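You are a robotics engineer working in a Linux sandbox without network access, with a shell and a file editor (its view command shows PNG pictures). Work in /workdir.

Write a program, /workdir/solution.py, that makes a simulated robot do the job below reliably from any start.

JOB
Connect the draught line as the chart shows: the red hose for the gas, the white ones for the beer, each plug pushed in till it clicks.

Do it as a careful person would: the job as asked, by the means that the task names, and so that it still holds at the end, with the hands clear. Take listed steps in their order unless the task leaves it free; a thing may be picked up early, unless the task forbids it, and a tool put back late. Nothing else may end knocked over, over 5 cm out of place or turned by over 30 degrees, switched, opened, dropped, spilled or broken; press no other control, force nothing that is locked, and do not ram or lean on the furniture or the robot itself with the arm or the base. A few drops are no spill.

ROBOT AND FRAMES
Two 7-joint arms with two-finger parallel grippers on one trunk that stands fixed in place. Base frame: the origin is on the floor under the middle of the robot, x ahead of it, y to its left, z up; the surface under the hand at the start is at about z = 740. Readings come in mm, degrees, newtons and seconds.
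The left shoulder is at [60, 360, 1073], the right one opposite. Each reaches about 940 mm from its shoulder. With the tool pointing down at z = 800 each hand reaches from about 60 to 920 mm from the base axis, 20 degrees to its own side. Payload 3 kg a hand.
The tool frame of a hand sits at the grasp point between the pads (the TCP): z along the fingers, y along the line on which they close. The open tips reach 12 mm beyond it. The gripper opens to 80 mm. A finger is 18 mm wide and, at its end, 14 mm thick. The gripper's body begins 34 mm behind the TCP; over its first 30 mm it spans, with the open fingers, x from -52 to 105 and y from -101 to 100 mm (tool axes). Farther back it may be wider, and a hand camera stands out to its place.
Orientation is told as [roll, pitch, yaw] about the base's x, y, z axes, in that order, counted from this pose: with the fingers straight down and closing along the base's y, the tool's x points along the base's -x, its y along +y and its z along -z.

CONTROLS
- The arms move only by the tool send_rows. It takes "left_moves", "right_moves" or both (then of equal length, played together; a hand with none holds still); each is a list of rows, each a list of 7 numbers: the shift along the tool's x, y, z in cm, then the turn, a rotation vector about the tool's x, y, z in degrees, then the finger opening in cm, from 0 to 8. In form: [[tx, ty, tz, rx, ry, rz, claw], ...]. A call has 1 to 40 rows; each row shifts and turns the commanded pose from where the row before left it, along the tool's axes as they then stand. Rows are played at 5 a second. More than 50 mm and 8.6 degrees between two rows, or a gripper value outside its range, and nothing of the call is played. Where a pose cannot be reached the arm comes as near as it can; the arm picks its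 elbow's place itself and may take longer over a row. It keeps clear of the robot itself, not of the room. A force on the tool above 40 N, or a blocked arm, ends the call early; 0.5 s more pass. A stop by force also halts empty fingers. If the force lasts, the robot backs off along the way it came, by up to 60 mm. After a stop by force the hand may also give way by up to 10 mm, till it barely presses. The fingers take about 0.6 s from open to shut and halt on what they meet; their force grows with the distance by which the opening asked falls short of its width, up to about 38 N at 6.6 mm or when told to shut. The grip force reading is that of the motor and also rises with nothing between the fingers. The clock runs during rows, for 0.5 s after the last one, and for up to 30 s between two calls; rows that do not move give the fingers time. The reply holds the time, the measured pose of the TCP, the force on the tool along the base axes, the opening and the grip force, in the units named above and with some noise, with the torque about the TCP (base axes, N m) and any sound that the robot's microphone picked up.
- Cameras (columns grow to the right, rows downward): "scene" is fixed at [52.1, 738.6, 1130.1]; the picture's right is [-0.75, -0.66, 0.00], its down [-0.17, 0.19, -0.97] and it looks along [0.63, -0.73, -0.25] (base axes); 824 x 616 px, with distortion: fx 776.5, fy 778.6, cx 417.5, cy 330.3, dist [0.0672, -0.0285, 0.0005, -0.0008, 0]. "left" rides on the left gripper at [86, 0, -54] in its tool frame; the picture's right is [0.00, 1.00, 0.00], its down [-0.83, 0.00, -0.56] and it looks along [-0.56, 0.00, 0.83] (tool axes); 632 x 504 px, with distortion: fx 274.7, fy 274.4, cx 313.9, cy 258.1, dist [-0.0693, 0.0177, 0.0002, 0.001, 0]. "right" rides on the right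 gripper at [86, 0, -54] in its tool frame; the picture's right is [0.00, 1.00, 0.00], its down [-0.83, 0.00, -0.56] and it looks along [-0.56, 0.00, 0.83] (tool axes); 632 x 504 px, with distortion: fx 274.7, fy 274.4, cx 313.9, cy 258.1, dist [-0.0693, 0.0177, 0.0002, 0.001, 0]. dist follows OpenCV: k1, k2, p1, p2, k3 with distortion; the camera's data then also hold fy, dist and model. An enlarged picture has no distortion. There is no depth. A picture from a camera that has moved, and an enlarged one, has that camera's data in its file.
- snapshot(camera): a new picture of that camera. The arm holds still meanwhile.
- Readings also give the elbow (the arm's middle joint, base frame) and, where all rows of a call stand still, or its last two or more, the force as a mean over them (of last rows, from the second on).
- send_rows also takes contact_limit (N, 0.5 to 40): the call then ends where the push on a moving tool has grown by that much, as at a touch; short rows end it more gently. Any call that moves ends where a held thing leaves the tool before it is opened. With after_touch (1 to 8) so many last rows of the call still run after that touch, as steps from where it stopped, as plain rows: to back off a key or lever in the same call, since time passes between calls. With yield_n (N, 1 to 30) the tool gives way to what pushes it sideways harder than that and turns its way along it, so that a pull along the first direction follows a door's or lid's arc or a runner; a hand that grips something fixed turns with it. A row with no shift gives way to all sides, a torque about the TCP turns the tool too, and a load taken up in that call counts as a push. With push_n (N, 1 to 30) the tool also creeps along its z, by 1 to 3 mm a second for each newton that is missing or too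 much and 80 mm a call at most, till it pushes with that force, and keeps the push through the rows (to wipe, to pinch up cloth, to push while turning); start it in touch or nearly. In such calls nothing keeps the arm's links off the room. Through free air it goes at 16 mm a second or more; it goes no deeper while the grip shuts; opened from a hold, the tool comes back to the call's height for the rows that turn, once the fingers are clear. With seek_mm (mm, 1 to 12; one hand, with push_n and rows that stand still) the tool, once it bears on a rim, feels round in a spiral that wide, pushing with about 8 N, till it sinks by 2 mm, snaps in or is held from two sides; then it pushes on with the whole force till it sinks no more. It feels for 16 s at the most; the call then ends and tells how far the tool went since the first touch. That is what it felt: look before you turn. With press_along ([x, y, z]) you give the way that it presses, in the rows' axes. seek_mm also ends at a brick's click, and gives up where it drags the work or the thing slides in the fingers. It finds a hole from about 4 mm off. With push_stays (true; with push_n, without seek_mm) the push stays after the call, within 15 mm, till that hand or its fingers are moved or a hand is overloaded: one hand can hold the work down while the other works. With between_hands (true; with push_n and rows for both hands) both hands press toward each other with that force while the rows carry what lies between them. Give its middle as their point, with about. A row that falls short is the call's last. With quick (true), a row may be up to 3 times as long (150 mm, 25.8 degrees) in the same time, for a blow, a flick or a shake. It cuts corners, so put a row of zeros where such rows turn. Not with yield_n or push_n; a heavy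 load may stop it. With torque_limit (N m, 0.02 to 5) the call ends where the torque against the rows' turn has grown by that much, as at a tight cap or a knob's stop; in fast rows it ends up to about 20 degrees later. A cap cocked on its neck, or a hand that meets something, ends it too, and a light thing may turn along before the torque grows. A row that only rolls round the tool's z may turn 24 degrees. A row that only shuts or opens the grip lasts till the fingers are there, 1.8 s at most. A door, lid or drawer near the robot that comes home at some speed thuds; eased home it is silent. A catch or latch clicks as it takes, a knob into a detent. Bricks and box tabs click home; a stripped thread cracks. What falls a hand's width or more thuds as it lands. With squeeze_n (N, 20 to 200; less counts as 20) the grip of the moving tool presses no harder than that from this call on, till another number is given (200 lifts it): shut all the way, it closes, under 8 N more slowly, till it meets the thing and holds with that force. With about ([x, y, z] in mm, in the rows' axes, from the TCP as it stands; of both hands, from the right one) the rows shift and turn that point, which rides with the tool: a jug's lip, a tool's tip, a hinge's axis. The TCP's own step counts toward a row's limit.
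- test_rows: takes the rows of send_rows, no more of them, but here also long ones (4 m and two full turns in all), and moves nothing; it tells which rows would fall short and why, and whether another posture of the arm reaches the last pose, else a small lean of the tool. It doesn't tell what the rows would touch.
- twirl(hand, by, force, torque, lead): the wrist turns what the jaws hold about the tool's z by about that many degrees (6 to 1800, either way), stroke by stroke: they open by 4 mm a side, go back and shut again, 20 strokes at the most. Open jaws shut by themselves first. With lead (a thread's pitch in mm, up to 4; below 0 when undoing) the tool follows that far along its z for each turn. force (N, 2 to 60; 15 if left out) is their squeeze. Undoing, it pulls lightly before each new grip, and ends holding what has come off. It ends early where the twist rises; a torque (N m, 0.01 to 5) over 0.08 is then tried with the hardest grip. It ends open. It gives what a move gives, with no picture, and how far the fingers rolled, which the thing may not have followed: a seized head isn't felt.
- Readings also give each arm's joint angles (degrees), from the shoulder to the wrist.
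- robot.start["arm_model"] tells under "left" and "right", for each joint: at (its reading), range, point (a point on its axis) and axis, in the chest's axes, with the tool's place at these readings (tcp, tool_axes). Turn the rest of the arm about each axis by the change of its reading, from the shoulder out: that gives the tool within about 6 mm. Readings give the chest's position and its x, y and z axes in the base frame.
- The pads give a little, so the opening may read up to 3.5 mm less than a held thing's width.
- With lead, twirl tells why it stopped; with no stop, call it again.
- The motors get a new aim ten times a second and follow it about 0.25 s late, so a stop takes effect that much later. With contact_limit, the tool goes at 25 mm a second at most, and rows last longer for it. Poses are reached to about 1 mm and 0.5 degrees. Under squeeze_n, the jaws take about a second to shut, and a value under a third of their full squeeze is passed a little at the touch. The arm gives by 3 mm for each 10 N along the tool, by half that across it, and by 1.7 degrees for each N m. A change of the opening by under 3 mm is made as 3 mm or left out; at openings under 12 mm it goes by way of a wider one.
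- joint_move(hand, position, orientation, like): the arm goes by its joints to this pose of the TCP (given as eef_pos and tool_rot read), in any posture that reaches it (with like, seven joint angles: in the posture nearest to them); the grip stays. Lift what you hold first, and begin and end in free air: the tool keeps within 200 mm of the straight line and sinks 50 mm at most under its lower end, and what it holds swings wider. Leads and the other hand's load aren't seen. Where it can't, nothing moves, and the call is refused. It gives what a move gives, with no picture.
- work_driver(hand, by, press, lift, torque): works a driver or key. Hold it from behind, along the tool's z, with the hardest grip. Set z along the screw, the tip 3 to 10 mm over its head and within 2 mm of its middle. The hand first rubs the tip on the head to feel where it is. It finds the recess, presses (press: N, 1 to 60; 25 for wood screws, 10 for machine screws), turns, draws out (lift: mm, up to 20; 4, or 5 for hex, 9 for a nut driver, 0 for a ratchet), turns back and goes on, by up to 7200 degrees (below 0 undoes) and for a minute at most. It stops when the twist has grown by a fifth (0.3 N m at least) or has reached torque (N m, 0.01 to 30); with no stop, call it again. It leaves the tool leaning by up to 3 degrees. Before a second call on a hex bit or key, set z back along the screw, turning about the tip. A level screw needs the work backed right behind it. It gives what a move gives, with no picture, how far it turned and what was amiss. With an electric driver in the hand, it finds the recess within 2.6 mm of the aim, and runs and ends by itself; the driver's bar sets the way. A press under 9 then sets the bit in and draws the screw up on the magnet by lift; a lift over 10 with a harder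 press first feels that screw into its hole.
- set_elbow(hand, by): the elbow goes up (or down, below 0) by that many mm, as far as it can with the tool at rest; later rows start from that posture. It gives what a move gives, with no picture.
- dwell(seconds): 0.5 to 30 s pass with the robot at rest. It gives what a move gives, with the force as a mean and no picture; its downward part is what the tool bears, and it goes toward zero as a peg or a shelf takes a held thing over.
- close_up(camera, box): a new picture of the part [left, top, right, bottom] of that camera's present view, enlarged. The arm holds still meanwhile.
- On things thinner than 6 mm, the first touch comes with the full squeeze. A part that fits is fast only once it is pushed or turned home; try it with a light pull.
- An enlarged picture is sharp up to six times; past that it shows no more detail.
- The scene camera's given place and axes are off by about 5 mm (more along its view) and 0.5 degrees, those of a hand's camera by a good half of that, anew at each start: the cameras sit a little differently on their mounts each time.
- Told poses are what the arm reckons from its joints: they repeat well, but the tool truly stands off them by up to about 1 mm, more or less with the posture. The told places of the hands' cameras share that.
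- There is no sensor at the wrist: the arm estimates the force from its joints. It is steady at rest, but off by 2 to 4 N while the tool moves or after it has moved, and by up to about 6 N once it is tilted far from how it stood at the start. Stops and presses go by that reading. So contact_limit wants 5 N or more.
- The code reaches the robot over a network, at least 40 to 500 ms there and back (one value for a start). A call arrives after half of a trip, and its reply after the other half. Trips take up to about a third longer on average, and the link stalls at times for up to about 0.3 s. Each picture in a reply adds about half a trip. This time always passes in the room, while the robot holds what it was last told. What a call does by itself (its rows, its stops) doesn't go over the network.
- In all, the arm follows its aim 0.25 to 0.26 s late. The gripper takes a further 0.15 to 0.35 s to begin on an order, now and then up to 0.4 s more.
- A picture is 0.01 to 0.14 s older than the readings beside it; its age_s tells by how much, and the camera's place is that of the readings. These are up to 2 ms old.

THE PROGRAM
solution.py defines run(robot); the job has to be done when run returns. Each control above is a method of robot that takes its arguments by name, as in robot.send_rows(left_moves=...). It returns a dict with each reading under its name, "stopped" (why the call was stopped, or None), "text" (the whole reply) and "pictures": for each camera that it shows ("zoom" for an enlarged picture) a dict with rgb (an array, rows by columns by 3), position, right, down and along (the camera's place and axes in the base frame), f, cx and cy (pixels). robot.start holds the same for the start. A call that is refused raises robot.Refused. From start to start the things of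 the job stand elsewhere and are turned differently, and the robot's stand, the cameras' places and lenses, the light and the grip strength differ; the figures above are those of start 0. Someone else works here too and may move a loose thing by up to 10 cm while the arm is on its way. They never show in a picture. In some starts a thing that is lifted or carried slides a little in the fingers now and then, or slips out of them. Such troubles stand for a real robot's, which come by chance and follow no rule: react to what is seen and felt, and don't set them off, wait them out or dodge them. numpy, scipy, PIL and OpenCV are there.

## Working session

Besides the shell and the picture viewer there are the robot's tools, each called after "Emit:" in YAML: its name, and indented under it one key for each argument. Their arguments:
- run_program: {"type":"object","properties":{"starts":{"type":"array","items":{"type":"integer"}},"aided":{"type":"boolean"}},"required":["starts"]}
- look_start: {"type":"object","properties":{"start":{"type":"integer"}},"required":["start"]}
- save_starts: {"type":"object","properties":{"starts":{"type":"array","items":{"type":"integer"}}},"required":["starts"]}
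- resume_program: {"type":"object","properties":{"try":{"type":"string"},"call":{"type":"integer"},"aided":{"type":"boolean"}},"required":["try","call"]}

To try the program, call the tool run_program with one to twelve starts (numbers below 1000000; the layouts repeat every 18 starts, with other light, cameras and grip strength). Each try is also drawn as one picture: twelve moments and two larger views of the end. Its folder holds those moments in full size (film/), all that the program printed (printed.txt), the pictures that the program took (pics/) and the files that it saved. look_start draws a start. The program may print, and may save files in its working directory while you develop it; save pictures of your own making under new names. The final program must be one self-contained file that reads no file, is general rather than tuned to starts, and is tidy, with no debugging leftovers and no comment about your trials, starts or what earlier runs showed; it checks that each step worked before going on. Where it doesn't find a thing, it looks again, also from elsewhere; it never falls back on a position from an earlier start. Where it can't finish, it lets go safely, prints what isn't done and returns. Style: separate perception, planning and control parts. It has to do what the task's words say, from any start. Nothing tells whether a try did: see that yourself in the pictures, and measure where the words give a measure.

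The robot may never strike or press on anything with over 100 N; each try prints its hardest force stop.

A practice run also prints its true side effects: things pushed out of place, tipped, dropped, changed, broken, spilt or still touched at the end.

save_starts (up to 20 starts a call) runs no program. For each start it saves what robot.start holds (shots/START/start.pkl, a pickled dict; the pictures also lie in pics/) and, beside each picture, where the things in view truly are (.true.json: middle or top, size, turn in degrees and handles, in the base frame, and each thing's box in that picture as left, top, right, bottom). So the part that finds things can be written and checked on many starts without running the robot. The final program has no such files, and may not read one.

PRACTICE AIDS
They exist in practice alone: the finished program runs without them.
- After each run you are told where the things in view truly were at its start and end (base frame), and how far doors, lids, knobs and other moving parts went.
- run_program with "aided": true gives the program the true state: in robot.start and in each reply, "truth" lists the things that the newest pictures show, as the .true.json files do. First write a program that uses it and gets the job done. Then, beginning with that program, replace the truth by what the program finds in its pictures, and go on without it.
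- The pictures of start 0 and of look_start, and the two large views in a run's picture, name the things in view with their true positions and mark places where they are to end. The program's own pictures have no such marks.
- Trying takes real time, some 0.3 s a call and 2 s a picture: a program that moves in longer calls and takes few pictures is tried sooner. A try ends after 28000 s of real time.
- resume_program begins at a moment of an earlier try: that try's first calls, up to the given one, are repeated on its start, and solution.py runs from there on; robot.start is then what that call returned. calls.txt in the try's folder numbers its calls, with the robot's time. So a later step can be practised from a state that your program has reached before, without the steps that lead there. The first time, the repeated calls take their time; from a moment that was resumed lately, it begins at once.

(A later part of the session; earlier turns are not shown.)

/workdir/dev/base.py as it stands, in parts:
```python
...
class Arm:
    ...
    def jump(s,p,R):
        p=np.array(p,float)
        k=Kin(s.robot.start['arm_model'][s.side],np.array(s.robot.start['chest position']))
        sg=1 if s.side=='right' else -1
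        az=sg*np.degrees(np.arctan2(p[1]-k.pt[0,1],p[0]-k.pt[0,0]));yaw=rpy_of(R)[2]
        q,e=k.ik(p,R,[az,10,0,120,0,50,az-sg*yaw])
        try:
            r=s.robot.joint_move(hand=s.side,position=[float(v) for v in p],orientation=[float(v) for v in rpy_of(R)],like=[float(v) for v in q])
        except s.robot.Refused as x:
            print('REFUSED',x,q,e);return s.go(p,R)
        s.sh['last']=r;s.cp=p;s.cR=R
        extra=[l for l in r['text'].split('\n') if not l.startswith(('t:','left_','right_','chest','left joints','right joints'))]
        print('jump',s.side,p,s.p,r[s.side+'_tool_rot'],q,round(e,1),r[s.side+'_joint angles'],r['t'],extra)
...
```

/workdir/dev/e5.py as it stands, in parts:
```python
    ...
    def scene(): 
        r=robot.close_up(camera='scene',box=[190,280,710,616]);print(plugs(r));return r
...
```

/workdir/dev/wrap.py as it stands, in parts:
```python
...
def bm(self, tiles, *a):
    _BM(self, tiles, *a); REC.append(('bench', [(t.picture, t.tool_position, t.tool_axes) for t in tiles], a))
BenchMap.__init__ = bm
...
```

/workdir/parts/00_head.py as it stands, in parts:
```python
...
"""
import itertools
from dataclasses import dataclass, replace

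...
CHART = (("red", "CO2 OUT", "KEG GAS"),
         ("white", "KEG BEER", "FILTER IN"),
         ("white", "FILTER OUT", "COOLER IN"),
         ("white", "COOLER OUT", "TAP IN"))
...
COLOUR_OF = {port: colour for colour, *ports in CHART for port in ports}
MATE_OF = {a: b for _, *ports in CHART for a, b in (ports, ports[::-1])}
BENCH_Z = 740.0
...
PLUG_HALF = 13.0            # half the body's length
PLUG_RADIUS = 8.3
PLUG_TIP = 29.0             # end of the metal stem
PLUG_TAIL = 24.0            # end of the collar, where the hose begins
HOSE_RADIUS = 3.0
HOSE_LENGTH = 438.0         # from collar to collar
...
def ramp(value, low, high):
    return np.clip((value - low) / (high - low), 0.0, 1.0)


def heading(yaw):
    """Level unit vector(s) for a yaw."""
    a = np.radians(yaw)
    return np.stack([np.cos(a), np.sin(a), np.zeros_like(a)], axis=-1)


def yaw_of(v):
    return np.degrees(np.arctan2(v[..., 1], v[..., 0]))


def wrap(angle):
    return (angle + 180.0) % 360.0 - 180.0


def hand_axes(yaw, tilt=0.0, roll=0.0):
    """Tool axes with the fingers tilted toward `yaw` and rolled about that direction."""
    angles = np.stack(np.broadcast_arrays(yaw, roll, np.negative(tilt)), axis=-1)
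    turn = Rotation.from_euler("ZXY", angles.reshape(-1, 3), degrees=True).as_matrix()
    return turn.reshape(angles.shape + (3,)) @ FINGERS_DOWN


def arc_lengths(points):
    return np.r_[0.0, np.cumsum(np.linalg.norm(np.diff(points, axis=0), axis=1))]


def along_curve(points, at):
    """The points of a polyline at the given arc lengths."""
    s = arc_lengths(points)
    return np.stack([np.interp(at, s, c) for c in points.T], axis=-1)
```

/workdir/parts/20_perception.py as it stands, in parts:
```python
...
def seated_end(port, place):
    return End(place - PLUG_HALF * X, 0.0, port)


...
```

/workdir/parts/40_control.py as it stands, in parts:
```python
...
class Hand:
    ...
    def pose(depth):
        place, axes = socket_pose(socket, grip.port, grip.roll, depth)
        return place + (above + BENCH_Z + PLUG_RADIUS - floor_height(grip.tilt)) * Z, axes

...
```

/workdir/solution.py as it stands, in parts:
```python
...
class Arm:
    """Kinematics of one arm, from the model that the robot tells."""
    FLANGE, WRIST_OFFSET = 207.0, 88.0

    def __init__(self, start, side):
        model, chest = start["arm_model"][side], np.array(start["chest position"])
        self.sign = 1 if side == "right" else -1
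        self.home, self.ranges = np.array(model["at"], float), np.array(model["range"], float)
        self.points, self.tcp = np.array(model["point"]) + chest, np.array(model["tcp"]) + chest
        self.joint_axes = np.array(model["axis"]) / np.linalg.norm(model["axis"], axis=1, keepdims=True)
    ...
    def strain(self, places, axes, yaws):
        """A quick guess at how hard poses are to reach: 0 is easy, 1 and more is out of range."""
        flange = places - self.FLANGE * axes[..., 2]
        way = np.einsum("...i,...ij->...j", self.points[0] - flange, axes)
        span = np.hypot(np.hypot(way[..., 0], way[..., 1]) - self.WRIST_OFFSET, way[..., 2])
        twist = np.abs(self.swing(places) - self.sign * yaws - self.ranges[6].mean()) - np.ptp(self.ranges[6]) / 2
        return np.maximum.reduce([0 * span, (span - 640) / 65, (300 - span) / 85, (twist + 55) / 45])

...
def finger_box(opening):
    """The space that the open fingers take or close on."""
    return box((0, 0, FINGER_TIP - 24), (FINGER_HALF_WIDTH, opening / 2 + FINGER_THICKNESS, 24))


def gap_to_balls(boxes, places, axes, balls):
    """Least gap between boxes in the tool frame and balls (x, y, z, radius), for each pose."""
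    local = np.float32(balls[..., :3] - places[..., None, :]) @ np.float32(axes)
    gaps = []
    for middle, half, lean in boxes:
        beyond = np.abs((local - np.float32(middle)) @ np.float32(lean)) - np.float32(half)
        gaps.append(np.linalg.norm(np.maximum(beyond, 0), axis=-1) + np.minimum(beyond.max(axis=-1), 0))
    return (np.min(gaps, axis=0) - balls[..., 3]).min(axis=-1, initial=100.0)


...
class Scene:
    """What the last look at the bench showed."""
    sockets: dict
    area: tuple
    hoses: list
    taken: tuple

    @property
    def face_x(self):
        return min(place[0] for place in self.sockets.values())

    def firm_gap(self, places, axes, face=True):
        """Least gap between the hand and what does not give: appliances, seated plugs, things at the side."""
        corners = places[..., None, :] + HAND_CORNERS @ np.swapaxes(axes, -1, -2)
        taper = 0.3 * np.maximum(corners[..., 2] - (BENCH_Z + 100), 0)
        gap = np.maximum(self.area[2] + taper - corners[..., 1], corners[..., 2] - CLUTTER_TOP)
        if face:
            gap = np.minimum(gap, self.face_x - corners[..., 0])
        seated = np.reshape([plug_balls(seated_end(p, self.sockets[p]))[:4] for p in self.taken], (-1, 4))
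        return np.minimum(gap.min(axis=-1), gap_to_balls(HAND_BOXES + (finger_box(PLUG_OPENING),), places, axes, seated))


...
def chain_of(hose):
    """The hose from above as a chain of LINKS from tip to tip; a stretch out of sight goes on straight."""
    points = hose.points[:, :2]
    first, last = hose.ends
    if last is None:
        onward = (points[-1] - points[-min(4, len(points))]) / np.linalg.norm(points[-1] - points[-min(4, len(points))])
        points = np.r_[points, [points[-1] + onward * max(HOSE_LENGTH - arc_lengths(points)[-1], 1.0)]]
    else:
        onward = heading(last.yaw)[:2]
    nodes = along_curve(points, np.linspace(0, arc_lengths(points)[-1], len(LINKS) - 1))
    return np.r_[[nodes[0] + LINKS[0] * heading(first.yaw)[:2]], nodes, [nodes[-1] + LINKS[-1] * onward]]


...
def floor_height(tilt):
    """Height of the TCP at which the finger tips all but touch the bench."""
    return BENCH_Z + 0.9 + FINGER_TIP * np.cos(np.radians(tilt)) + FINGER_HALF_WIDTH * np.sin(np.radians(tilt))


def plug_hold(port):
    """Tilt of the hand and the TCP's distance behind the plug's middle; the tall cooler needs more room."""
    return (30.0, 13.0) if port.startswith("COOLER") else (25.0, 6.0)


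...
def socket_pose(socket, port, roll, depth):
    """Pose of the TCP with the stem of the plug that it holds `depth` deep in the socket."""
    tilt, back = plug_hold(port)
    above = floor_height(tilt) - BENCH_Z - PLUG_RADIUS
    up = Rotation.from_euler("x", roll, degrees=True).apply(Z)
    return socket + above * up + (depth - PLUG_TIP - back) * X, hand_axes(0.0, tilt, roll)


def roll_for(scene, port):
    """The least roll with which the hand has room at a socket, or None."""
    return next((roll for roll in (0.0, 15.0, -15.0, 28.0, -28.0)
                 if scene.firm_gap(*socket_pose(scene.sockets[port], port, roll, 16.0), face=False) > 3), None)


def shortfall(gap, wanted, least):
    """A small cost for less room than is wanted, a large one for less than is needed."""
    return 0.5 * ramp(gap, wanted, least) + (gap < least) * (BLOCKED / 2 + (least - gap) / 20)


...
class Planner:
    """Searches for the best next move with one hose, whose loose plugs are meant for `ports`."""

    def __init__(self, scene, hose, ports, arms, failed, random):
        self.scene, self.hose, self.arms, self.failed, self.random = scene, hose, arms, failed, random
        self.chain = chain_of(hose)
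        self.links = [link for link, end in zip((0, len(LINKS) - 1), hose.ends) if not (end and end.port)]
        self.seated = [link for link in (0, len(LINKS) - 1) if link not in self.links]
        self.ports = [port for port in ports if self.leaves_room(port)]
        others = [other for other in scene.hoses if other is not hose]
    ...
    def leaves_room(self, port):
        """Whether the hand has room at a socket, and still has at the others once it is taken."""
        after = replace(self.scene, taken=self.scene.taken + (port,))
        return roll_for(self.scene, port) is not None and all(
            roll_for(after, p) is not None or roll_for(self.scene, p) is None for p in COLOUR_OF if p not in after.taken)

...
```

```bash
cd /workdir && mkdir -p old && cp -r parts old/parts_v1 && cat > parts/30_planning.py <<'E'


# ---------------------------------------------------------------------------------------------
# Planning
# ---------------------------------------------------------------------------------------------

# --- The arm and the hand ---

class Arm:
    """Kinematics of one arm, from the model that the robot tells."""
    FLANGE, WRIST_OFFSET = 207.0, 88.0

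    def __init__(self, start, side):
        model, chest = start["arm_model"][side], np.array(start["chest position"])
        self.sign = 1 if side == "right" else -1
        self.home, self.ranges = np.array(model["at"], float), np.array(model["range"], float)
        self.points, self.tcp = np.array(model["point"]) + chest, np.array(model["tcp"]) + chest
        self.joint_axes = np.array(model["axis"]) / np.linalg.norm(model["axis"], axis=1, keepdims=True)
        self.tool_axes = np.array(model["tool_axes"], float).T

    def swing(self, places):
        return self.sign * yaw_of(places - self.points[0])

    def within_range(self, yaws):
        """The same yaws, wound the way that the wrist can turn."""
        return wrap(yaws - 75 * self.sign) + 75 * self.sign

    def strain(self, places, axes, yaws):
        """A quick guess at how hard poses are to reach: 0 is easy, 1 and more is out of range."""
        flange = places - self.FLANGE * axes[..., 2]
        way = np.einsum("...i,...ij->...j", self.points[0] - flange, axes)
        span = np.hypot(np.hypot(way[..., 0], way[..., 1]) - self.WRIST_OFFSET, way[..., 2])
        twist = np.abs(self.swing(places) - self.sign * yaws - self.ranges[6].mean()) - np.ptp(self.ranges[6]) / 2
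        return np.maximum.reduce([0 * span, (span - 640) / 65, (300 - span) / 85, (twist + 55) / 45])

    def forward(self, posture):
        turns = Rotation.from_rotvec(self.joint_axes * (posture - self.home)[:, None], degrees=True).as_matrix()
        turn, shift = np.eye(3), np.zeros(3)
        for joint, point in zip(turns, self.points):
            turn, shift = turn @ joint, shift + turn @ (point - joint @ point)
        return turn @ self.tcp + shift, turn @ self.tool_axes

    def posture(self, place, axes, yaw):
        """Joint angles for a pose, with the elbow as upright as may be, and by how much they miss it."""
        def residuals(posture):
            tcp, tool_axes = self.forward(posture)
            return np.r_[place - tcp, 200 * (axes - tool_axes).ravel(), 0.03 * posture[2], 0.01 * posture[4]]

        low, high = self.ranges[:, 0] + 4, self.ranges[:, 1] - 4
        swing = self.swing(place)
        guess = np.clip([swing, 20, 0, 110, 0, 50, swing - self.sign * yaw], low + 1, high - 1)
        fit = optimize.least_squares(residuals, guess, bounds=(low, high), ftol=1e-3, max_nfev=30)
        return fit.x, np.linalg.norm(fit.fun[:-2])


def box(middle, half, lean=0.0):
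    return np.array(middle, float), np.array(half, float), Rotation.from_euler("y", lean, degrees=True).as_matrix()


CAMERA_BOX = box((92.5, 0, -69), (12.5, 13, 15), -34)
HAND_BOXES = (box((0, 0, -40), (13, 101, 6)),              # underside of the body
              box((0, 0, -73), (22, 101, 28)),             # body
              box((-37, 0, -66), (15, 15, 22)),            # bracket on its front
              box((0, 0, -165), (46, 46, 55)),             # wrist
              CAMERA_BOX)
HAND_CORNERS = np.concatenate([middle + (np.array(list(itertools.product((-1, 1), repeat=3))) * half) @ lean.T
                               for middle, half, lean in HAND_BOXES])
FINGER_TIP, FINGER_HALF_WIDTH, FINGER_THICKNESS = 12.5, 9.0, 14.0
CLUTTER_TOP = BENCH_Z + 175


def finger_box(opening):
    """The space that the open fingers take or close on."""
    return box((0, 0, FINGER_TIP - 27), (FINGER_HALF_WIDTH, opening / 2 + FINGER_THICKNESS, 27))


def gap_to_balls(boxes, places, axes, balls):
    """Least gap between boxes in the tool frame and balls (x, y, z, radius), for each pose."""
    local = np.float32(balls[..., :3] - places[..., None, :]) @ np.float32(axes)
    gaps = []
    for middle, half, lean in boxes:
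        beyond = np.abs((local - np.float32(middle)) @ np.float32(lean)) - np.float32(half)
        gaps.append(np.linalg.norm(np.maximum(beyond, 0), axis=-1) + np.minimum(beyond.max(axis=-1), 0))
    return (np.min(gaps, axis=0) - balls[..., 3]).min(axis=-1, initial=100.0)


def plug_balls(end):
    along = np.array([-28.0, -19.0, -9.0, 0.0, 9.0, 18.0, 25.0])
    return np.c_[end.centre + np.outer(along, heading(end.yaw)), [3.0, 5.0, 9.0, 9.0, 9.0, 4.0, 4.0]]


def hose_balls(hose):
    points = along_curve(hose.points, np.arange(0, arc_lengths(hose.points)[-1], 8.0))
    return np.concatenate([np.c_[points, np.full(len(points), HOSE_RADIUS)]]
                          + [plug_balls(end) for end in hose.ends if end and not end.port])


@dataclass
class Scene:
    """What the last look at the bench showed."""
    sockets: dict
    area: tuple
    hoses: list
    taken: tuple

    @property
    def face_x(self):
        return min(place[0] for place in self.sockets.values())

    def firm_gap(self, places, axes, face=True):
        """Least gap between the hand and what does not give: appliances, seated plugs, things at the side."""
        corners = places[..., None, :] + HAND_CORNERS @ np.swapaxes(axes, -1, -2)
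        taper = 0.3 * np.maximum(corners[..., 2] - (BENCH_Z + 100), 0)
        gap = np.maximum(self.area[2] + taper - corners[..., 1], corners[..., 2] - CLUTTER_TOP)
        if face:
            gap = np.minimum(gap, self.face_x - corners[..., 0])
        seated = np.reshape([plug_balls(seated_end(p, self.sockets[p]))[:5] for p in self.taken], (-1, 4))
        return np.minimum(gap.min(axis=-1), gap_to_balls(HAND_BOXES + (finger_box(PLUG_OPENING),), places, axes, seated))


# --- A hose that slides on the bench ---

LINKS = np.r_[PLUG_TIP + PLUG_TAIL, np.full(20, HOSE_LENGTH / 20), PLUG_TIP + PLUG_TAIL]
STATIONS = np.r_[0.0, np.cumsum(LINKS)]
PLUG_LINKS = (0, len(LINKS) - 1)
FRICTION = np.r_[160.0, 170.0, LINKS[2:-1], 170.0, 160.0]    # on each node, that of 1 mm of hose being 1
STIFFNESS = 235.0 ** 3                                       # against bending, in the same units
BALL_STATIONS = np.linspace(4, STATIONS[-1] - 4, 55)
BALL_SHARES = np.array([np.interp(BALL_STATIONS, STATIONS, row) for row in np.eye(len(STATIONS))]).T
BALL_RADII = np.where(np.abs(np.minimum(BALL_STATIONS, BALL_STATIONS[::-1]) - PLUG_TIP) < PLUG_HALF, 9.0, 4.0)


def chain_of(hose):
    """The hose from above as a chain of LINKS from tip to tip; a stretch out of sight goes on straight."""
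    points = hose.points[:, :2]
    first, last = hose.ends
    if last is None:
        onward = heading(yaw_of(points[-1] - points[-min(4, len(points))]))[:2]
        points = np.r_[points, [points[-1] + onward * max(HOSE_LENGTH - arc_lengths(points)[-1], 1.0)]]
    else:
        onward = heading(last.yaw)[:2]
    nodes = along_curve(points, np.linspace(0, arc_lengths(points)[-1], len(LINKS) - 1))
    return np.r_[[nodes[0] + LINKS[0] * heading(first.yaw)[:2]], nodes, [nodes[-1] + LINKS[-1] * onward]]


def link_yaws(chains):
    return np.degrees(np.unwrap(np.radians(yaw_of(np.diff(chains, axis=-2)))))


def chain_balls(chains, link=None):
    """Balls along chains that lie on the bench, leaving out those near `link`."""
    kept = np.full(len(BALL_STATIONS), True)
    if link is not None:
        kept = (BALL_STATIONS < STATIONS[link] - 45) | (BALL_STATIONS > STATIONS[link + 1] + 45)
    places = BALL_SHARES[kept] @ chains
    return np.concatenate([places, np.broadcast_to(np.c_[BENCH_Z + BALL_RADII, BALL_RADII][kept], places.shape)], axis=-1)


def slide(chain, friction, pinned, targets, walls, stiffness):
    """Slow motion of a springy chain with dry friction, for a batch of moves.

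    At rest the chain makes a half turn. `pinned` (step, move, node) tells which nodes follow
    `targets`; no node passes its greatest x and y in `walls`. Returns the nodes after each step.
    """
    count = len(LINKS)
    angles = np.radians(link_yaws(chain))
    state = np.tile(np.r_[chain[0], angles], (pinned.shape[1], 1))
    turn = angles[-1] - angles[0]
    rest = np.r_[0.0, 0.0, angles + np.linspace(0, np.copysign(np.pi, turn) - turn, count)]
    bends = np.c_[np.zeros((count - 1, 2)), np.diff(np.eye(count), axis=0)]
    springs = np.r_[2.0, np.ones(count - 3), 2.0] / LINKS[1]
    bending = np.reshape(stiffness, (-1, 1, 1)) * (bends.T * springs @ bends)
    moved_first = np.r_[0, 0, 1:count + 1]
    shared_first = np.maximum.outer(moved_first, moved_first)
    diagonal = np.arange(2, count + 2)

    def unfold():
        links = LINKS[:, None] * np.stack([np.cos(state[:, 2:]), np.sin(state[:, 2:])], axis=-1)
        return np.cumsum(np.concatenate([state[:, None, :2], links], axis=1), axis=1), links

    def beyond(values):
        return np.cumsum(values[:, ::-1], axis=1)[:, ::-1]

    nodes, links = unfold()
    slip, history = np.ones(pinned.shape[1:]), []
    for drag, pins, target, wall in zip(friction, pinned, targets, walls):
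        before = nodes
        goal = np.where(pins[..., None], target, before)
        for _ in range(4):
            hold = np.where(pins, 3e4, drag / np.maximum(slip, 0.1))[..., None]
            contact = 1000.0 * (nodes > wall)
            force = beyond(hold * (goal - nodes) + contact * (wall - nodes))[:, moved_first]
            weight = beyond(hold + contact)
            lever = np.concatenate([np.broadcast_to(np.eye(2), (len(state), 2, 2)), links[..., ::-1] * [-1, 1]], axis=1)
            system = bending + sum(lever[:, :, None, c] * lever[:, None, :, c] * weight[:, shared_first, c] for c in (0, 1))
            system[:, diagonal, diagonal] += 200.0 + np.clip((force[:, 2:] * links).sum(axis=2), 0, 1e6)
            push = (lever * force).sum(axis=2) - (bending @ (state - rest)[..., None])[..., 0]
            step = np.linalg.solve(system, push[..., None])[..., 0]
            state = state + step * 0.5 / np.maximum(np.abs(step[:, 2:]).max(axis=1, keepdims=True), 0.5)
            nodes, links = unfold()
            slip = np.linalg.norm(nodes - before, axis=2)
        history.append(nodes)
    return np.array(history)


# --- Moves ---

INSERT, PULL, RAKE = "insert", "pull", "rake"
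LIFT = {INSERT: 60.0, PULL: 25.0, RAKE: 0.0}
PLUG_OPENING, HOSE_OPENING, RAKE_OPENING = 25.0, 20.0, 80.0
RUN_UP = 42.0       # straight stretch before the stem reaches the socket
HOME = 16.0         # depth of the stem in the socket when it has clicked
STEPS = 28


@dataclass
class Grip:
    """How a hand takes on a hose.

    It holds a plug in order to insert it in `port`, holds one link of the chain in order to pull
    it along, or rakes the hose away from the appliances with open fingers.
    """
    kind: str
    side: str
    start: np.ndarray   # x, y and yaw of the TCP
    opening: float
    cost: float
    tilt: float = 0.0
    link: int = None
    back: float = 0.0   # how far the TCP is behind the middle of the plug
    port: str = None
    roll: float = 0.0

    @property
    def on_plug(self):
        return self.link in PLUG_LINKS


@dataclass
class Move:
    hose: Hose
    grip: Grip
    controls: np.ndarray    # of a cubic curve in x, y and yaw
    cost: float
    outcome: np.ndarray     # the chain that it should leave


def floor_height(tilt):
    """Height of the TCP at which the finger tips all but touch the bench."""
    return BENCH_Z + 0.9 + FINGER_TIP * np.cos(np.radians(tilt)) + FINGER_HALF_WIDTH * np.sin(np.radians(tilt))


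def floor_poses(starts, tilt):
    places = np.concatenate([starts[..., :2], np.full_like(starts[..., :1], floor_height(tilt))], axis=-1)
    return places, hand_axes(starts[..., 2], tilt)


def plug_hold(port):
    """Tilt of the hand and the TCP's distance behind the plug's middle; the tall cooler needs more room."""
    return (30.0, 13.0) if port.startswith("COOLER") else (25.0, 6.0)


def path_poses(controls, tilt, roll, lift, steps=STEPS):
    """Places, axes and yaws of the TCP along curves: it rises at once and rolls on the way."""
    t = np.linspace(0, 1, steps + 1)[1:]
    track = np.stack([(1 - t) ** 3, 3 * t * (1 - t) ** 2, 3 * t * t * (1 - t), t ** 3], axis=1) @ controls
    tilt, roll = np.asarray(tilt)[..., None], np.asarray(roll)[..., None]
    height = np.broadcast_to(floor_height(tilt) + lift, track.shape[:-1])
    return (np.concatenate([track[..., :2], height[..., None]], axis=-1),
            hand_axes(track[..., 2], tilt, roll * ramp(t, 0.25, 0.7)), track[..., 2])


def socket_pose(socket, port, roll, depth):
    """Pose of the TCP with the stem of the plug that it holds `depth` deep in the socket."""
    tilt, back = plug_hold(port)
    above = floor_height(tilt) - BENCH_Z - PLUG_RADIUS
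    up = Rotation.from_euler("x", roll, degrees=True).apply(Z)
    return socket + above * up + (depth - PLUG_TIP - back) * X, hand_axes(0.0, tilt, roll)


def roll_for(scene, port):
    """The least roll with which the hand has room at a socket, or None."""
    return next((roll for roll in (0.0, 15.0, -15.0, 28.0, -28.0)
                 if scene.firm_gap(*socket_pose(scene.sockets[port], port, roll, HOME), face=False) > 3), None)


def routes(scene, move):
    """The poses of a move from the grip on: as planned, then with the hand more upright on the way.

    A tilted hand that turns may line up with the forearm, which winds the wrist up.
    """
    grip = move.grip
    place, axes = floor_poses(grip.start, grip.tilt)
    for tilt in (grip.tilt, grip.tilt / 2, 0.0) if grip.kind == INSERT else (grip.tilt,):
        lift = LIFT[grip.kind] + 0.6 * (grip.tilt - tilt)
        places, all_axes, yaws = path_poses(move.controls, tilt, grip.roll, lift, steps=14)
        poses = [(place + lift * Z, axes), (place + lift * Z, hand_axes(grip.start[2], tilt)),
                 *zip(places, all_axes), (places[-1], hand_axes(yaws[-1], grip.tilt, grip.roll))]
        if tilt == grip.tilt or scene.firm_gap(*map(np.array, zip(*poses))).min() > 3:
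            yield poses


# --- Choosing the next move ---

BLOCKED = 3.0       # costs are counted roughly in extra moves


def shortfall(gap, wanted, least):
    """A small cost for less room than is wanted, a large one for less than is needed."""
    return 0.5 * ramp(gap, wanted, least) + (gap < least) * (BLOCKED + (least - gap) / 20)


def strain_cost(strain):
    return 0.8 * np.minimum(strain, 1) ** 2 + (strain > 1) * (BLOCKED + 0.5 * strain)


class Planner:
    """Searches for the best next move with one hose, whose loose plugs are meant for `ports`."""

    def __init__(self, scene, hose, ports, arms, failed, random):
        self.scene, self.hose, self.arms, self.failed, self.random = scene, hose, arms, failed, random
        self.chain = chain_of(hose)
        self.loose = [link for link, end in zip(PLUG_LINKS, hose.ends) if not (end and end.port)]
        self.seated = [link for link in PLUG_LINKS if link not in self.loose]
        self.ports = [port for port in ports if self.leaves_room(port)]
        others = [other for other in scene.hoses if other is not hose]
        self.others = np.concatenate([np.zeros((0, 4))] + [hose_balls(other) for other in others])
        hanging = self.others[:, 2] > BENCH_Z + 15
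        self.hanging = self.others[hanging]
        self.lying_tree = cKDTree(np.r_[self.others[~hanging, :2], [[0.0, 0.0]]])
        self.plug_tree = cKDTree([end.centre[:2] for other in others for end in other.ends
                                  if end and not end.port] + [[0.0, 0.0]])

    def leaves_room(self, port):
        """Whether the hand has room at a socket, and still has at the others once it is taken."""
        after = replace(self.scene, taken=self.scene.taken + (port,))
        return roll_for(self.scene, port) is not None and all(
            roll_for(after, p) is not None or roll_for(self.scene, p) is None for p in COLOUR_OF if p not in after.taken)

    def room_cost(self, starts, tilt, opening, own, spare=0.0):
        """Cost of setting the open hand down at (x, y, yaw); `own` are balls of the hose itself."""
        places, axes = floor_poses(starts, tilt)
        fingers = (finger_box(opening),)
        inside = np.minimum(places[:, 0] - self.scene.area[0], places[:, 1] - self.scene.area[1])
        return (shortfall(self.scene.firm_gap(places, axes), 10 + spare, 3)
                + shortfall(gap_to_balls(fingers, places, axes, self.others), 5 + spare, 0)
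                + shortfall(gap_to_balls(fingers, places, axes, own), 4 + spare / 2, 0)
                + 0.6 * ramp(gap_to_balls((CAMERA_BOX,), places, axes, self.others), 3, -5)
                + shortfall(inside, 10, -5))

    def reach_cost(self, side, starts, tilt):
        return strain_cost(self.arms[side].strain(*floor_poses(starts, tilt), starts[..., 2]))

    def plug_options(self, chains, link, port, second, spare=0.0):
        """(side, start poses, costs) of taking the plug at `link` of each chain to `port`.

        The hose is to run from socket to socket without a loop: for the first plug it has to bend
        toward the other socket, and the `second` has to turn the way that makes it do so.
        """
        tilt, back = plug_hold(port)
        toward_tip = chains if link else chains[:, ::-1]
        yaws = link_yaws(toward_tip)
        bend, yaws = yaws[:, -1] - yaws[:, 0], yaws[:, -1]
        wanted_bend = np.copysign(180.0, self.scene.sockets[MATE_OF[port]][1] - self.scene.sockets[port][1])
        way = heading(yaws)[:, :2]
        places = toward_tip[:, -1] - (PLUG_TIP + back) * way
        crossed = self.lying_tree.query(places[:, None] + np.arange(-25, 36, 12)[:, None] * way[:, None])[0].min(axis=1)
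        cost = (self.room_cost(np.c_[places, yaws], tilt, PLUG_OPENING, chain_balls(chains, link), spare)
                + ramp(crossed, 12 + spare / 2, 6) + 2 * BLOCKED * (bend * wanted_bend < 0) * (not second))
        at_socket = socket_pose(self.scene.sockets[port], port, 0.0, HOME)
        for side, arm in self.arms.items():
            starts = np.c_[places, arm.within_range(yaws)]
            looped = second and np.abs(starts[:, 2] - (bend - wanted_bend)) > 180
            yield side, starts, (cost + BLOCKED * looped + self.reach_cost(side, starts, tilt)
                                 + strain_cost(arm.strain(*at_socket, 0.0)))

    def insert_grips(self):
        for link, port in itertools.product(self.loose, self.ports):
            if self.hose.ends[link > 0]:
                tilt, back = plug_hold(port)
                for side, starts, costs in self.plug_options(self.chain[None], link, port, bool(self.seated)):
                    yield Grip(INSERT, side, starts[0], PLUG_OPENING, costs[0], tilt, link, back, port,
                               roll_for(self.scene, port))

    def pull_grips(self):
        """Grips on a loose plug or on a straight stretch; the pads would flick a bend straight."""
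        yaws = link_yaws(self.chain)
        for link in range(len(LINKS)):
            if link in PLUG_LINKS:
                if link in self.seated or not self.hose.ends[link > 0]:
                    continue
                yaw = yaws[link] + 180 * (link == 0)
                middle = self.chain[-1 if link else 0] - PLUG_TIP * heading(yaw)[:2]
                holds, opening, cost = ((0, 0.0, 0.0), (180, 0.0, 0.0), (0, 25.0, 6.0)), PLUG_OPENING, 0.0
            else:
                if any(abs(STATIONS[link] - STATIONS[seat]) < 170 for seat in self.seated):
                    continue
                yaw, middle = yaws[link], self.chain[link:link + 2].mean(axis=0)
                holds, opening = ((0, 0.0, 0.0), (180, 0.0, 0.0)), HOSE_OPENING
                cost = 0.2 + BLOCKED * ramp(np.abs(np.diff(yaws[link - 1:link + 2])).sum(), 22, 50)
            for flip, tilt, back in holds:
                start = np.r_[middle - back * heading(yaw)[:2], yaw + flip]
                room = self.room_cost(start[None], tilt, opening, chain_balls(self.chain, link))[0]
                for side, arm in self.arms.items():
                    start = np.r_[start[:2], arm.within_range(start[2])]
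                    yield Grip(PULL, side, start, opening, cost + room + self.reach_cost(side, start, tilt), tilt, link, back)

    def rake_grips(self):
        """Places for the open fingers just behind a stretch that is too near the appliances to grip."""
        near = self.chain[self.chain[:, 0] > self.scene.face_x - 125]
        starts = np.reshape([[x + gap, y + aside, 0.0] for x, y in near for gap in (19, 25) for aside in (-40, 0, 40)], (-1, 3))
        for tilt in (0.0, 12.0) if len(near) else ():
            room = 0.3 + tilt / 60 + self.room_cost(starts, tilt, RAKE_OPENING, chain_balls(self.chain))
            for side in self.arms:
                for start, cost in zip(starts, room + self.reach_cost(side, starts, tilt)):
                    yield Grip(RAKE, side, start, RAKE_OPENING, cost, tilt)

    def simulate(self, grips, places, yaws, stiffness):
        """Play moves of one kind on the model: the path, then the push into the socket or the letting go.

        Returns the chain after each step, and by how much the hose is too short for each move.
        """
        kind, ending = grips[0].kind, np.arange(1, 6)[:, None] / 5
        starts = np.array([grip.start for grip in grips])
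        places = np.concatenate([places, places[:, -1:] + ending * X * (RUN_UP + HOME) * (kind == INSERT)], axis=1)
        places, yaws = np.swapaxes(places, 0, 1)[:, :, None], np.pad(yaws, ((0, 0), (0, len(ending))), "edge").T[..., None]
        pinned = np.zeros((len(places), len(grips), len(STATIONS)), bool)
        targets = np.tile(self.chain, pinned.shape[:2] + (1, 1))
        walls = np.maximum([self.scene.face_x - 4, self.scene.area[2] - 3], targets)
        lying = np.ones(pinned.shape)
        offsets = self.chain - starts[:, None, :2]
        engaged = np.s_[:] if kind == INSERT else np.s_[:-len(ending)]
        if kind == RAKE:
            raked = (offsets[..., 0] < 0) & (np.abs(offsets[..., 1]) < RAKE_OPENING / 2 + FINGER_THICKNESS)
            walls[engaged, ..., 0] = np.where(raked, places[..., 0] - FINGER_HALF_WIDTH - 5, walls[..., 0])[engaged]
        else:
            links = np.array([[grip.link] for grip in grips])
            pinned[engaged] = np.abs(np.arange(len(STATIONS)) - links - 0.5) < 1
            ahead = (offsets * heading(starts[:, 2:])[..., :2]).sum(axis=2)
            targets = np.where(pinned[..., None], (places + ahead[..., None] * heading(yaws))[..., :2], targets)
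            from_hand = np.maximum(STATIONS[links] - STATIONS, STATIONS - STATIONS[links + 1])
            lying[engaged] = ramp(from_hand / LIFT[kind] ** 0.3, 30, 48)
        for link in self.seated:
            pinned[..., link:link + 2] = True
            lying *= ramp(np.abs(STATIONS - STATIONS[max(link, 1)]), 150, 300)
        history = slide(self.chain, (lying + 0.01) * FRICTION, pinned, targets, walls, stiffness)
        return history, (np.linalg.norm(history - targets, axis=3) * pinned)[4:].max(axis=(0, 2))

    def hose_cost(self, history, carried):
        """Cost of what the hose does on the way: nearing edges, kinking, shoving other hoses."""
        front, right, left = self.scene.area
        history = np.r_[np.broadcast_to(self.chain, history[:1].shape), history]
        inside = np.minimum(history[..., 0] - front, history[..., 1] - right)
        plug_nodes = [link + k for link in self.loose for k in (0, 1)]
        plugs = inside[..., plug_nodes].min(axis=2)
        peril = 1.5 * ramp(plugs, 50, 10) ** 2 + BLOCKED * ramp(plugs, 12, -5) + np.maximum(-plugs, 0) / 40
        peril += np.maximum(-inside, 0).sum(axis=2) / 150
        peril += 0.7 * ramp(history[..., plug_nodes, 1].max(axis=2), left - 40, left - 5)
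        peril += 0.3 * ramp(history[..., 1].max(axis=2), left - 20, left - 3)
        cost = peril.max(axis=0) - peril[0] + 0.5 * peril[-1]
        cost += BLOCKED * ramp(np.abs(np.diff(link_yaws(history[::4]))).max(axis=(0, 2)), 55, 100) ** 2
        touching = self.lying_tree.query(history[1:], distance_upper_bound=12)[0] < 12
        bulk = np.where(np.isin(np.arange(len(STATIONS)), plug_nodes), 0.006, 0.0003) * ~carried
        cost += (np.linalg.norm(np.diff(history, axis=0), axis=3) * touching * bulk).sum(axis=(0, 2))
        return cost + 0.4 * ramp(self.plug_tree.query(history[-1])[0].min(axis=1), 35, 15)

    def plug_cost(self, chains, link, port, second):
        """Least cost of taking up a plug from where the model puts it, which is only roughly right."""
        return np.min([costs for _, _, costs in self.plug_options(chains, link, port, second, spare=20.0)], axis=0)

    def outlook(self, grips, chains):
        """Cost of going on from where each move leaves the hose."""
        if self.seated:
            return 0.0 if grips[0].kind == INSERT else self.plug_cost(chains, *self.loose, *self.ports, True)
        if grips[0].kind == INSERT:
            cost = np.zeros(len(grips))
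            for link, port in {(grip.link, grip.port) for grip in grips}:
                rows = [k for k, grip in enumerate(grips) if (grip.link, grip.port) == (link, port)]
                best = self.plug_cost(chains[rows], PLUG_LINKS[link == 0], MATE_OF[port], True)
                to_face = self.scene.face_x - chains[rows, 0 if link else -1, 0]
                cost[rows] = np.minimum(best, 1.8 + 0.2 * best) + 2.0 * ramp(to_face, 60, 10)
            return cost
        costs = []
        for link, port in itertools.product(self.loose, self.ports):
            toward_tip = chains if link else chains[:, ::-1]
            toward_mate = np.sign(self.scene.sockets[MATE_OF[port]][1] - self.scene.sockets[port][1])
            opening_turn = toward_mate * wrap(link_yaws(toward_tip)[:, -1])
            later = self.plug_cost(chains, PLUG_LINKS[link == 0], MATE_OF[port], True)
            costs.append(self.plug_cost(chains, link, port, False) + 0.3 * np.minimum(later, BLOCKED)
                         + BLOCKED * ramp(opening_turn, 60, -20))
        return np.min(costs, axis=0)

    def judge(self, trials, stiffness):
        """The cost of each (grip, controls) and the chain that it leaves."""
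        grips, controls = [grip for grip, _ in trials], np.array([controls for _, controls in trials])
        kind = grips[0].kind
        places, axes, yaws = path_poses(controls, [g.tilt for g in grips], [g.roll for g in grips], LIFT[kind])
        history, too_short = self.simulate(grips, places, yaws, stiffness)
        carried = np.array([[grip.link is not None and abs(k - grip.link - 0.5) < 3 for k in range(len(STATIONS))]
                            for grip in grips])
        cost = np.array([grip.cost for grip in grips]) + self.hose_cost(history, carried) + 2 * BLOCKED * ramp(too_short, 2, 6)
        cost += np.linalg.norm(np.diff(places, axis=1), axis=2).sum(axis=1) / 1500 + np.abs(np.diff(yaws)).sum(axis=1) / 800
        gaps = self.scene.firm_gap(places[:, 1::2], axes[:, 1::2])
        cost += 0.5 * ramp(gaps, 20, 4).mean(axis=1) + 3 * BLOCKED * (gaps.min(axis=1) < 3)
        for side, arm in self.arms.items():
            rows = [k for k, grip in enumerate(grips) if grip.side == side]
            cost[rows] += 0.5 * strain_cost(arm.strain(places[rows], axes[rows], yaws[rows]).max(axis=1))
        if kind == INSERT:
            tips = places[..., 0] + np.array([[PLUG_TIP + grip.back] for grip in grips]) * heading(yaws)[..., 0]
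            cost += 2.0 * ramp(tips[:, STEPS // 4:].max(axis=1), self.scene.face_x - RUN_UP + 3, self.scene.face_x - 15)
        else:
            fingers = (finger_box(RAKE_OPENING if kind == RAKE else 12.0),)
            cost += shortfall(gap_to_balls(fingers, places[:, 1::3], axes[:, 1::3], self.hanging).min(axis=1), 8, -6)
            cost += 0.5 * self.room_cost(controls[:, 3], 0.0, PLUG_OPENING, np.zeros((0, 4)))
        return cost + self.outlook(grips, history[-1]), history[-1]

    def varied(self, grip, controls, amount):
        if grip.kind == INSERT:
            change = np.r_[[[0, 0, 0]], self.random.normal(0, [60, 70, 35], (2, 3)), [[0, 0, 0]]]
        elif grip.kind == PULL:
            change = np.outer(np.linspace(0, 1, 4), self.random.normal(0, [60, 70, 35]))
            change[1:3] += self.random.normal(0, [20, 20, 10], (2, 3))
        else:
            change = np.outer(np.linspace(0, 1, 4), self.random.normal(0, 30) * X)
        return controls + amount * change

    def first_guess(self, grip):
        if grip.kind == INSERT:
            goal = np.r_[socket_pose(self.scene.sockets[grip.port], grip.port, grip.roll, -RUN_UP)[0][:2], 0.0]
            controls = np.linspace(grip.start, goal, 4) - np.outer([0, 30, 30, 0], X)
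        else:
            controls = np.linspace(grip.start, grip.start - (60 if grip.kind == RAKE else 20) * X, 4)
        return self.varied(grip, controls, self.random.uniform(0.3, 1.3))

    def reachable(self, grip, controls):
        poses = [(*floor_poses(grip.start, grip.tilt), grip.start[2]),
                 *zip(*path_poses(controls, grip.tilt, grip.roll, LIFT[grip.kind], steps=2))]
        if grip.kind == INSERT:
            poses.append((*socket_pose(self.scene.sockets[grip.port], grip.port, grip.roll, HOME + 6), 0.0))
        return all(self.arms[grip.side].posture(*pose)[1] < 2 for pose in poses)

    def search(self, grips, draws, amounts):
        """Moves with the grips, best first: random curves, then variations of the best by `amounts`."""
        def failures(grip):
            return sum(side == grip.side and np.linalg.norm(start - grip.start) < 15 for side, start in self.failed)

        grips = [replace(grip, cost=grip.cost + 1.5 * failures(grip)) for grip in grips if grip.cost < BLOCKED + 0.8]
        if not grips:
            return []
        chance = np.exp(-2.0 * np.array([grip.cost for grip in grips]))
        drawn = [grips[k] for k in self.random.choice(len(grips), draws, p=chance / chance.sum())]
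        trials = [(grip, self.first_guess(grip)) for grip in drawn]
        for amount in (*amounts, None):
            best = [trials[k] for k in np.argsort(self.judge(trials, STIFFNESS)[0])[:draws // 12]]
            trials = best + [(grip, self.varied(grip, controls, amount)) for grip, controls in best for _ in range(6) if amount]
        costs, chains = self.judge(best * 3, STIFFNESS * np.repeat([1.0, 0.6, 1.6], len(best)))
        costs = costs.reshape(3, -1).mean(axis=0)
        return [Move(self.hose, *best[k], costs[k], chains[k]) for k in np.argsort(costs)]

    def first_reachable(self, moves, count):
        return list(itertools.islice((move for move in moves if self.reachable(move.grip, move.controls)), count))

    def insertions(self):
        return self.first_reachable(self.search(self.insert_grips(), 48 if self.seated else 120, (0.4, 0.2)), 1)

    def shifts(self):
        """The best pulls and rakes, each with the cost of the insertion that can follow it."""
        moves = self.search(self.pull_grips(), 240, (0.45, 0.25)) + self.search(self.rake_grips(), 72, (0.5,))
        moves = self.first_reachable(sorted(moves, key=lambda move: move.cost), 4)
        for move in moves:
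            later = copy.copy(self)
            later.chain = move.outcome
            move.cost += min([sequel.cost for sequel in later.search(later.insert_grips(), 36, ())] + [BLOCKED + 1])
        return moves


def share_out(scene):
    """(hose, its open ports) for each hose that is not connected.

    Loose hoses get the lines near them, and those at the back the lines farther right.
    """
    begun = {port for hose in scene.hoses for port in hose.ports} | set(scene.taken)
    tasks = [(hose, (MATE_OF[hose.ports[0]],)) for hose in scene.hoses
             if len(hose.ports) == 1 and MATE_OF[hose.ports[0]] not in begun]
    loose = [hose for hose in scene.hoses if not hose.ports]
    lines = [(colour, tuple(ports)) for colour, *ports in CHART if not begun & set(ports)]

    def distance(hose, colour, ports):
        depth = scene.face_x - np.mean([end.centre[0] for end in hose.ends if end])
        place = hose.points[:, 1].mean() + 1.5 * (depth - 150)
        return (place - np.mean([scene.sockets[port][1] for port in ports])) ** 2 + 1e9 * (hose.colour != colour)

    table = np.reshape([distance(hose, *line) for hose in loose for line in lines], (len(loose), len(lines)))
    return tasks + [(loose[i], lines[j][1]) for i, j in zip(*optimize.linear_sum_assignment(table)) if table[i, j] < 1e9]


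def covered_plugs(scene, hose, ports):
    """How many loose plugs of other hoses the hose would fence in once it joins the two ports."""
    first, second = (scene.sockets[port][:2] for port in ports)
    half = np.array([0.0, abs(first[1] - second[1]) / 2 + 20])
    half[0] = 40 + np.sqrt(max((HOSE_LENGTH / 2) ** 2 - half[1] ** 2, 1.0))
    return sum(ramp(np.linalg.norm((end.centre[:2] - (first + second) / 2) / half), 1.1, 0.8)
               for other in scene.hoses if other is not hose for end in other.ends if end and not end.port)


def choose_move(scene, arms, failed, spent, random):
    """The best next move. A begun hose comes first, and one that would fence others in comes late.

    `spent` counts the fruitless moves toward each port: they make a risky insertion, or another
    hose, more welcome.
    """
    def delay(hose, ports):
        return 0.6 * spent[ports[0]] + (0.0 if hose.ports else 6.0 + 2.0 * covered_plugs(scene, hose, ports))

    best = None
    for hose, ports in sorted(share_out(scene), key=lambda task: delay(*task)):
        if best and best.cost < delay(hose, ports) + 2.0:
            break
        planner = Planner(scene, hose, ports, arms, failed, random)
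        if not planner.ports:
            continue
        unsure = hose.ports and hose.colour == "white" and hose.certainty < 6 - spent[ports[0]]
        moves = [] if unsure else planner.insertions()
        shift_cost = 0.3 + 0.4 * spent[ports[0]]
        if not moves or moves[0].cost > 1.3 + shift_cost:
            moves += [replace(move, cost=move.cost + shift_cost) for move in planner.shifts()]
        for move in moves:
            move = replace(move, cost=move.cost + delay(hose, ports), ports=ports)
            best = move if best is None or move.cost < best.cost else best
    return best
E
python3 - <<'E'
import re
p='/workdir/parts/30_planning.py';s=open(p).read()
s=s.replace("""    outcome: np.ndarray     # the chain that it should leave
""","""    outcome: np.ndarray     # the chain that it should leave
    ports: tuple = ()       # those that the hose is meant for
""")
open(p,'w').write(s)
p='/workdir/parts/00_head.py';s=open(p).read()
s=s.replace("import itertools\n","import copy\nimport itertools\nfrom collections import Counter\n")
open(p,'w').write(s)
E
```

```text
(no output)
```

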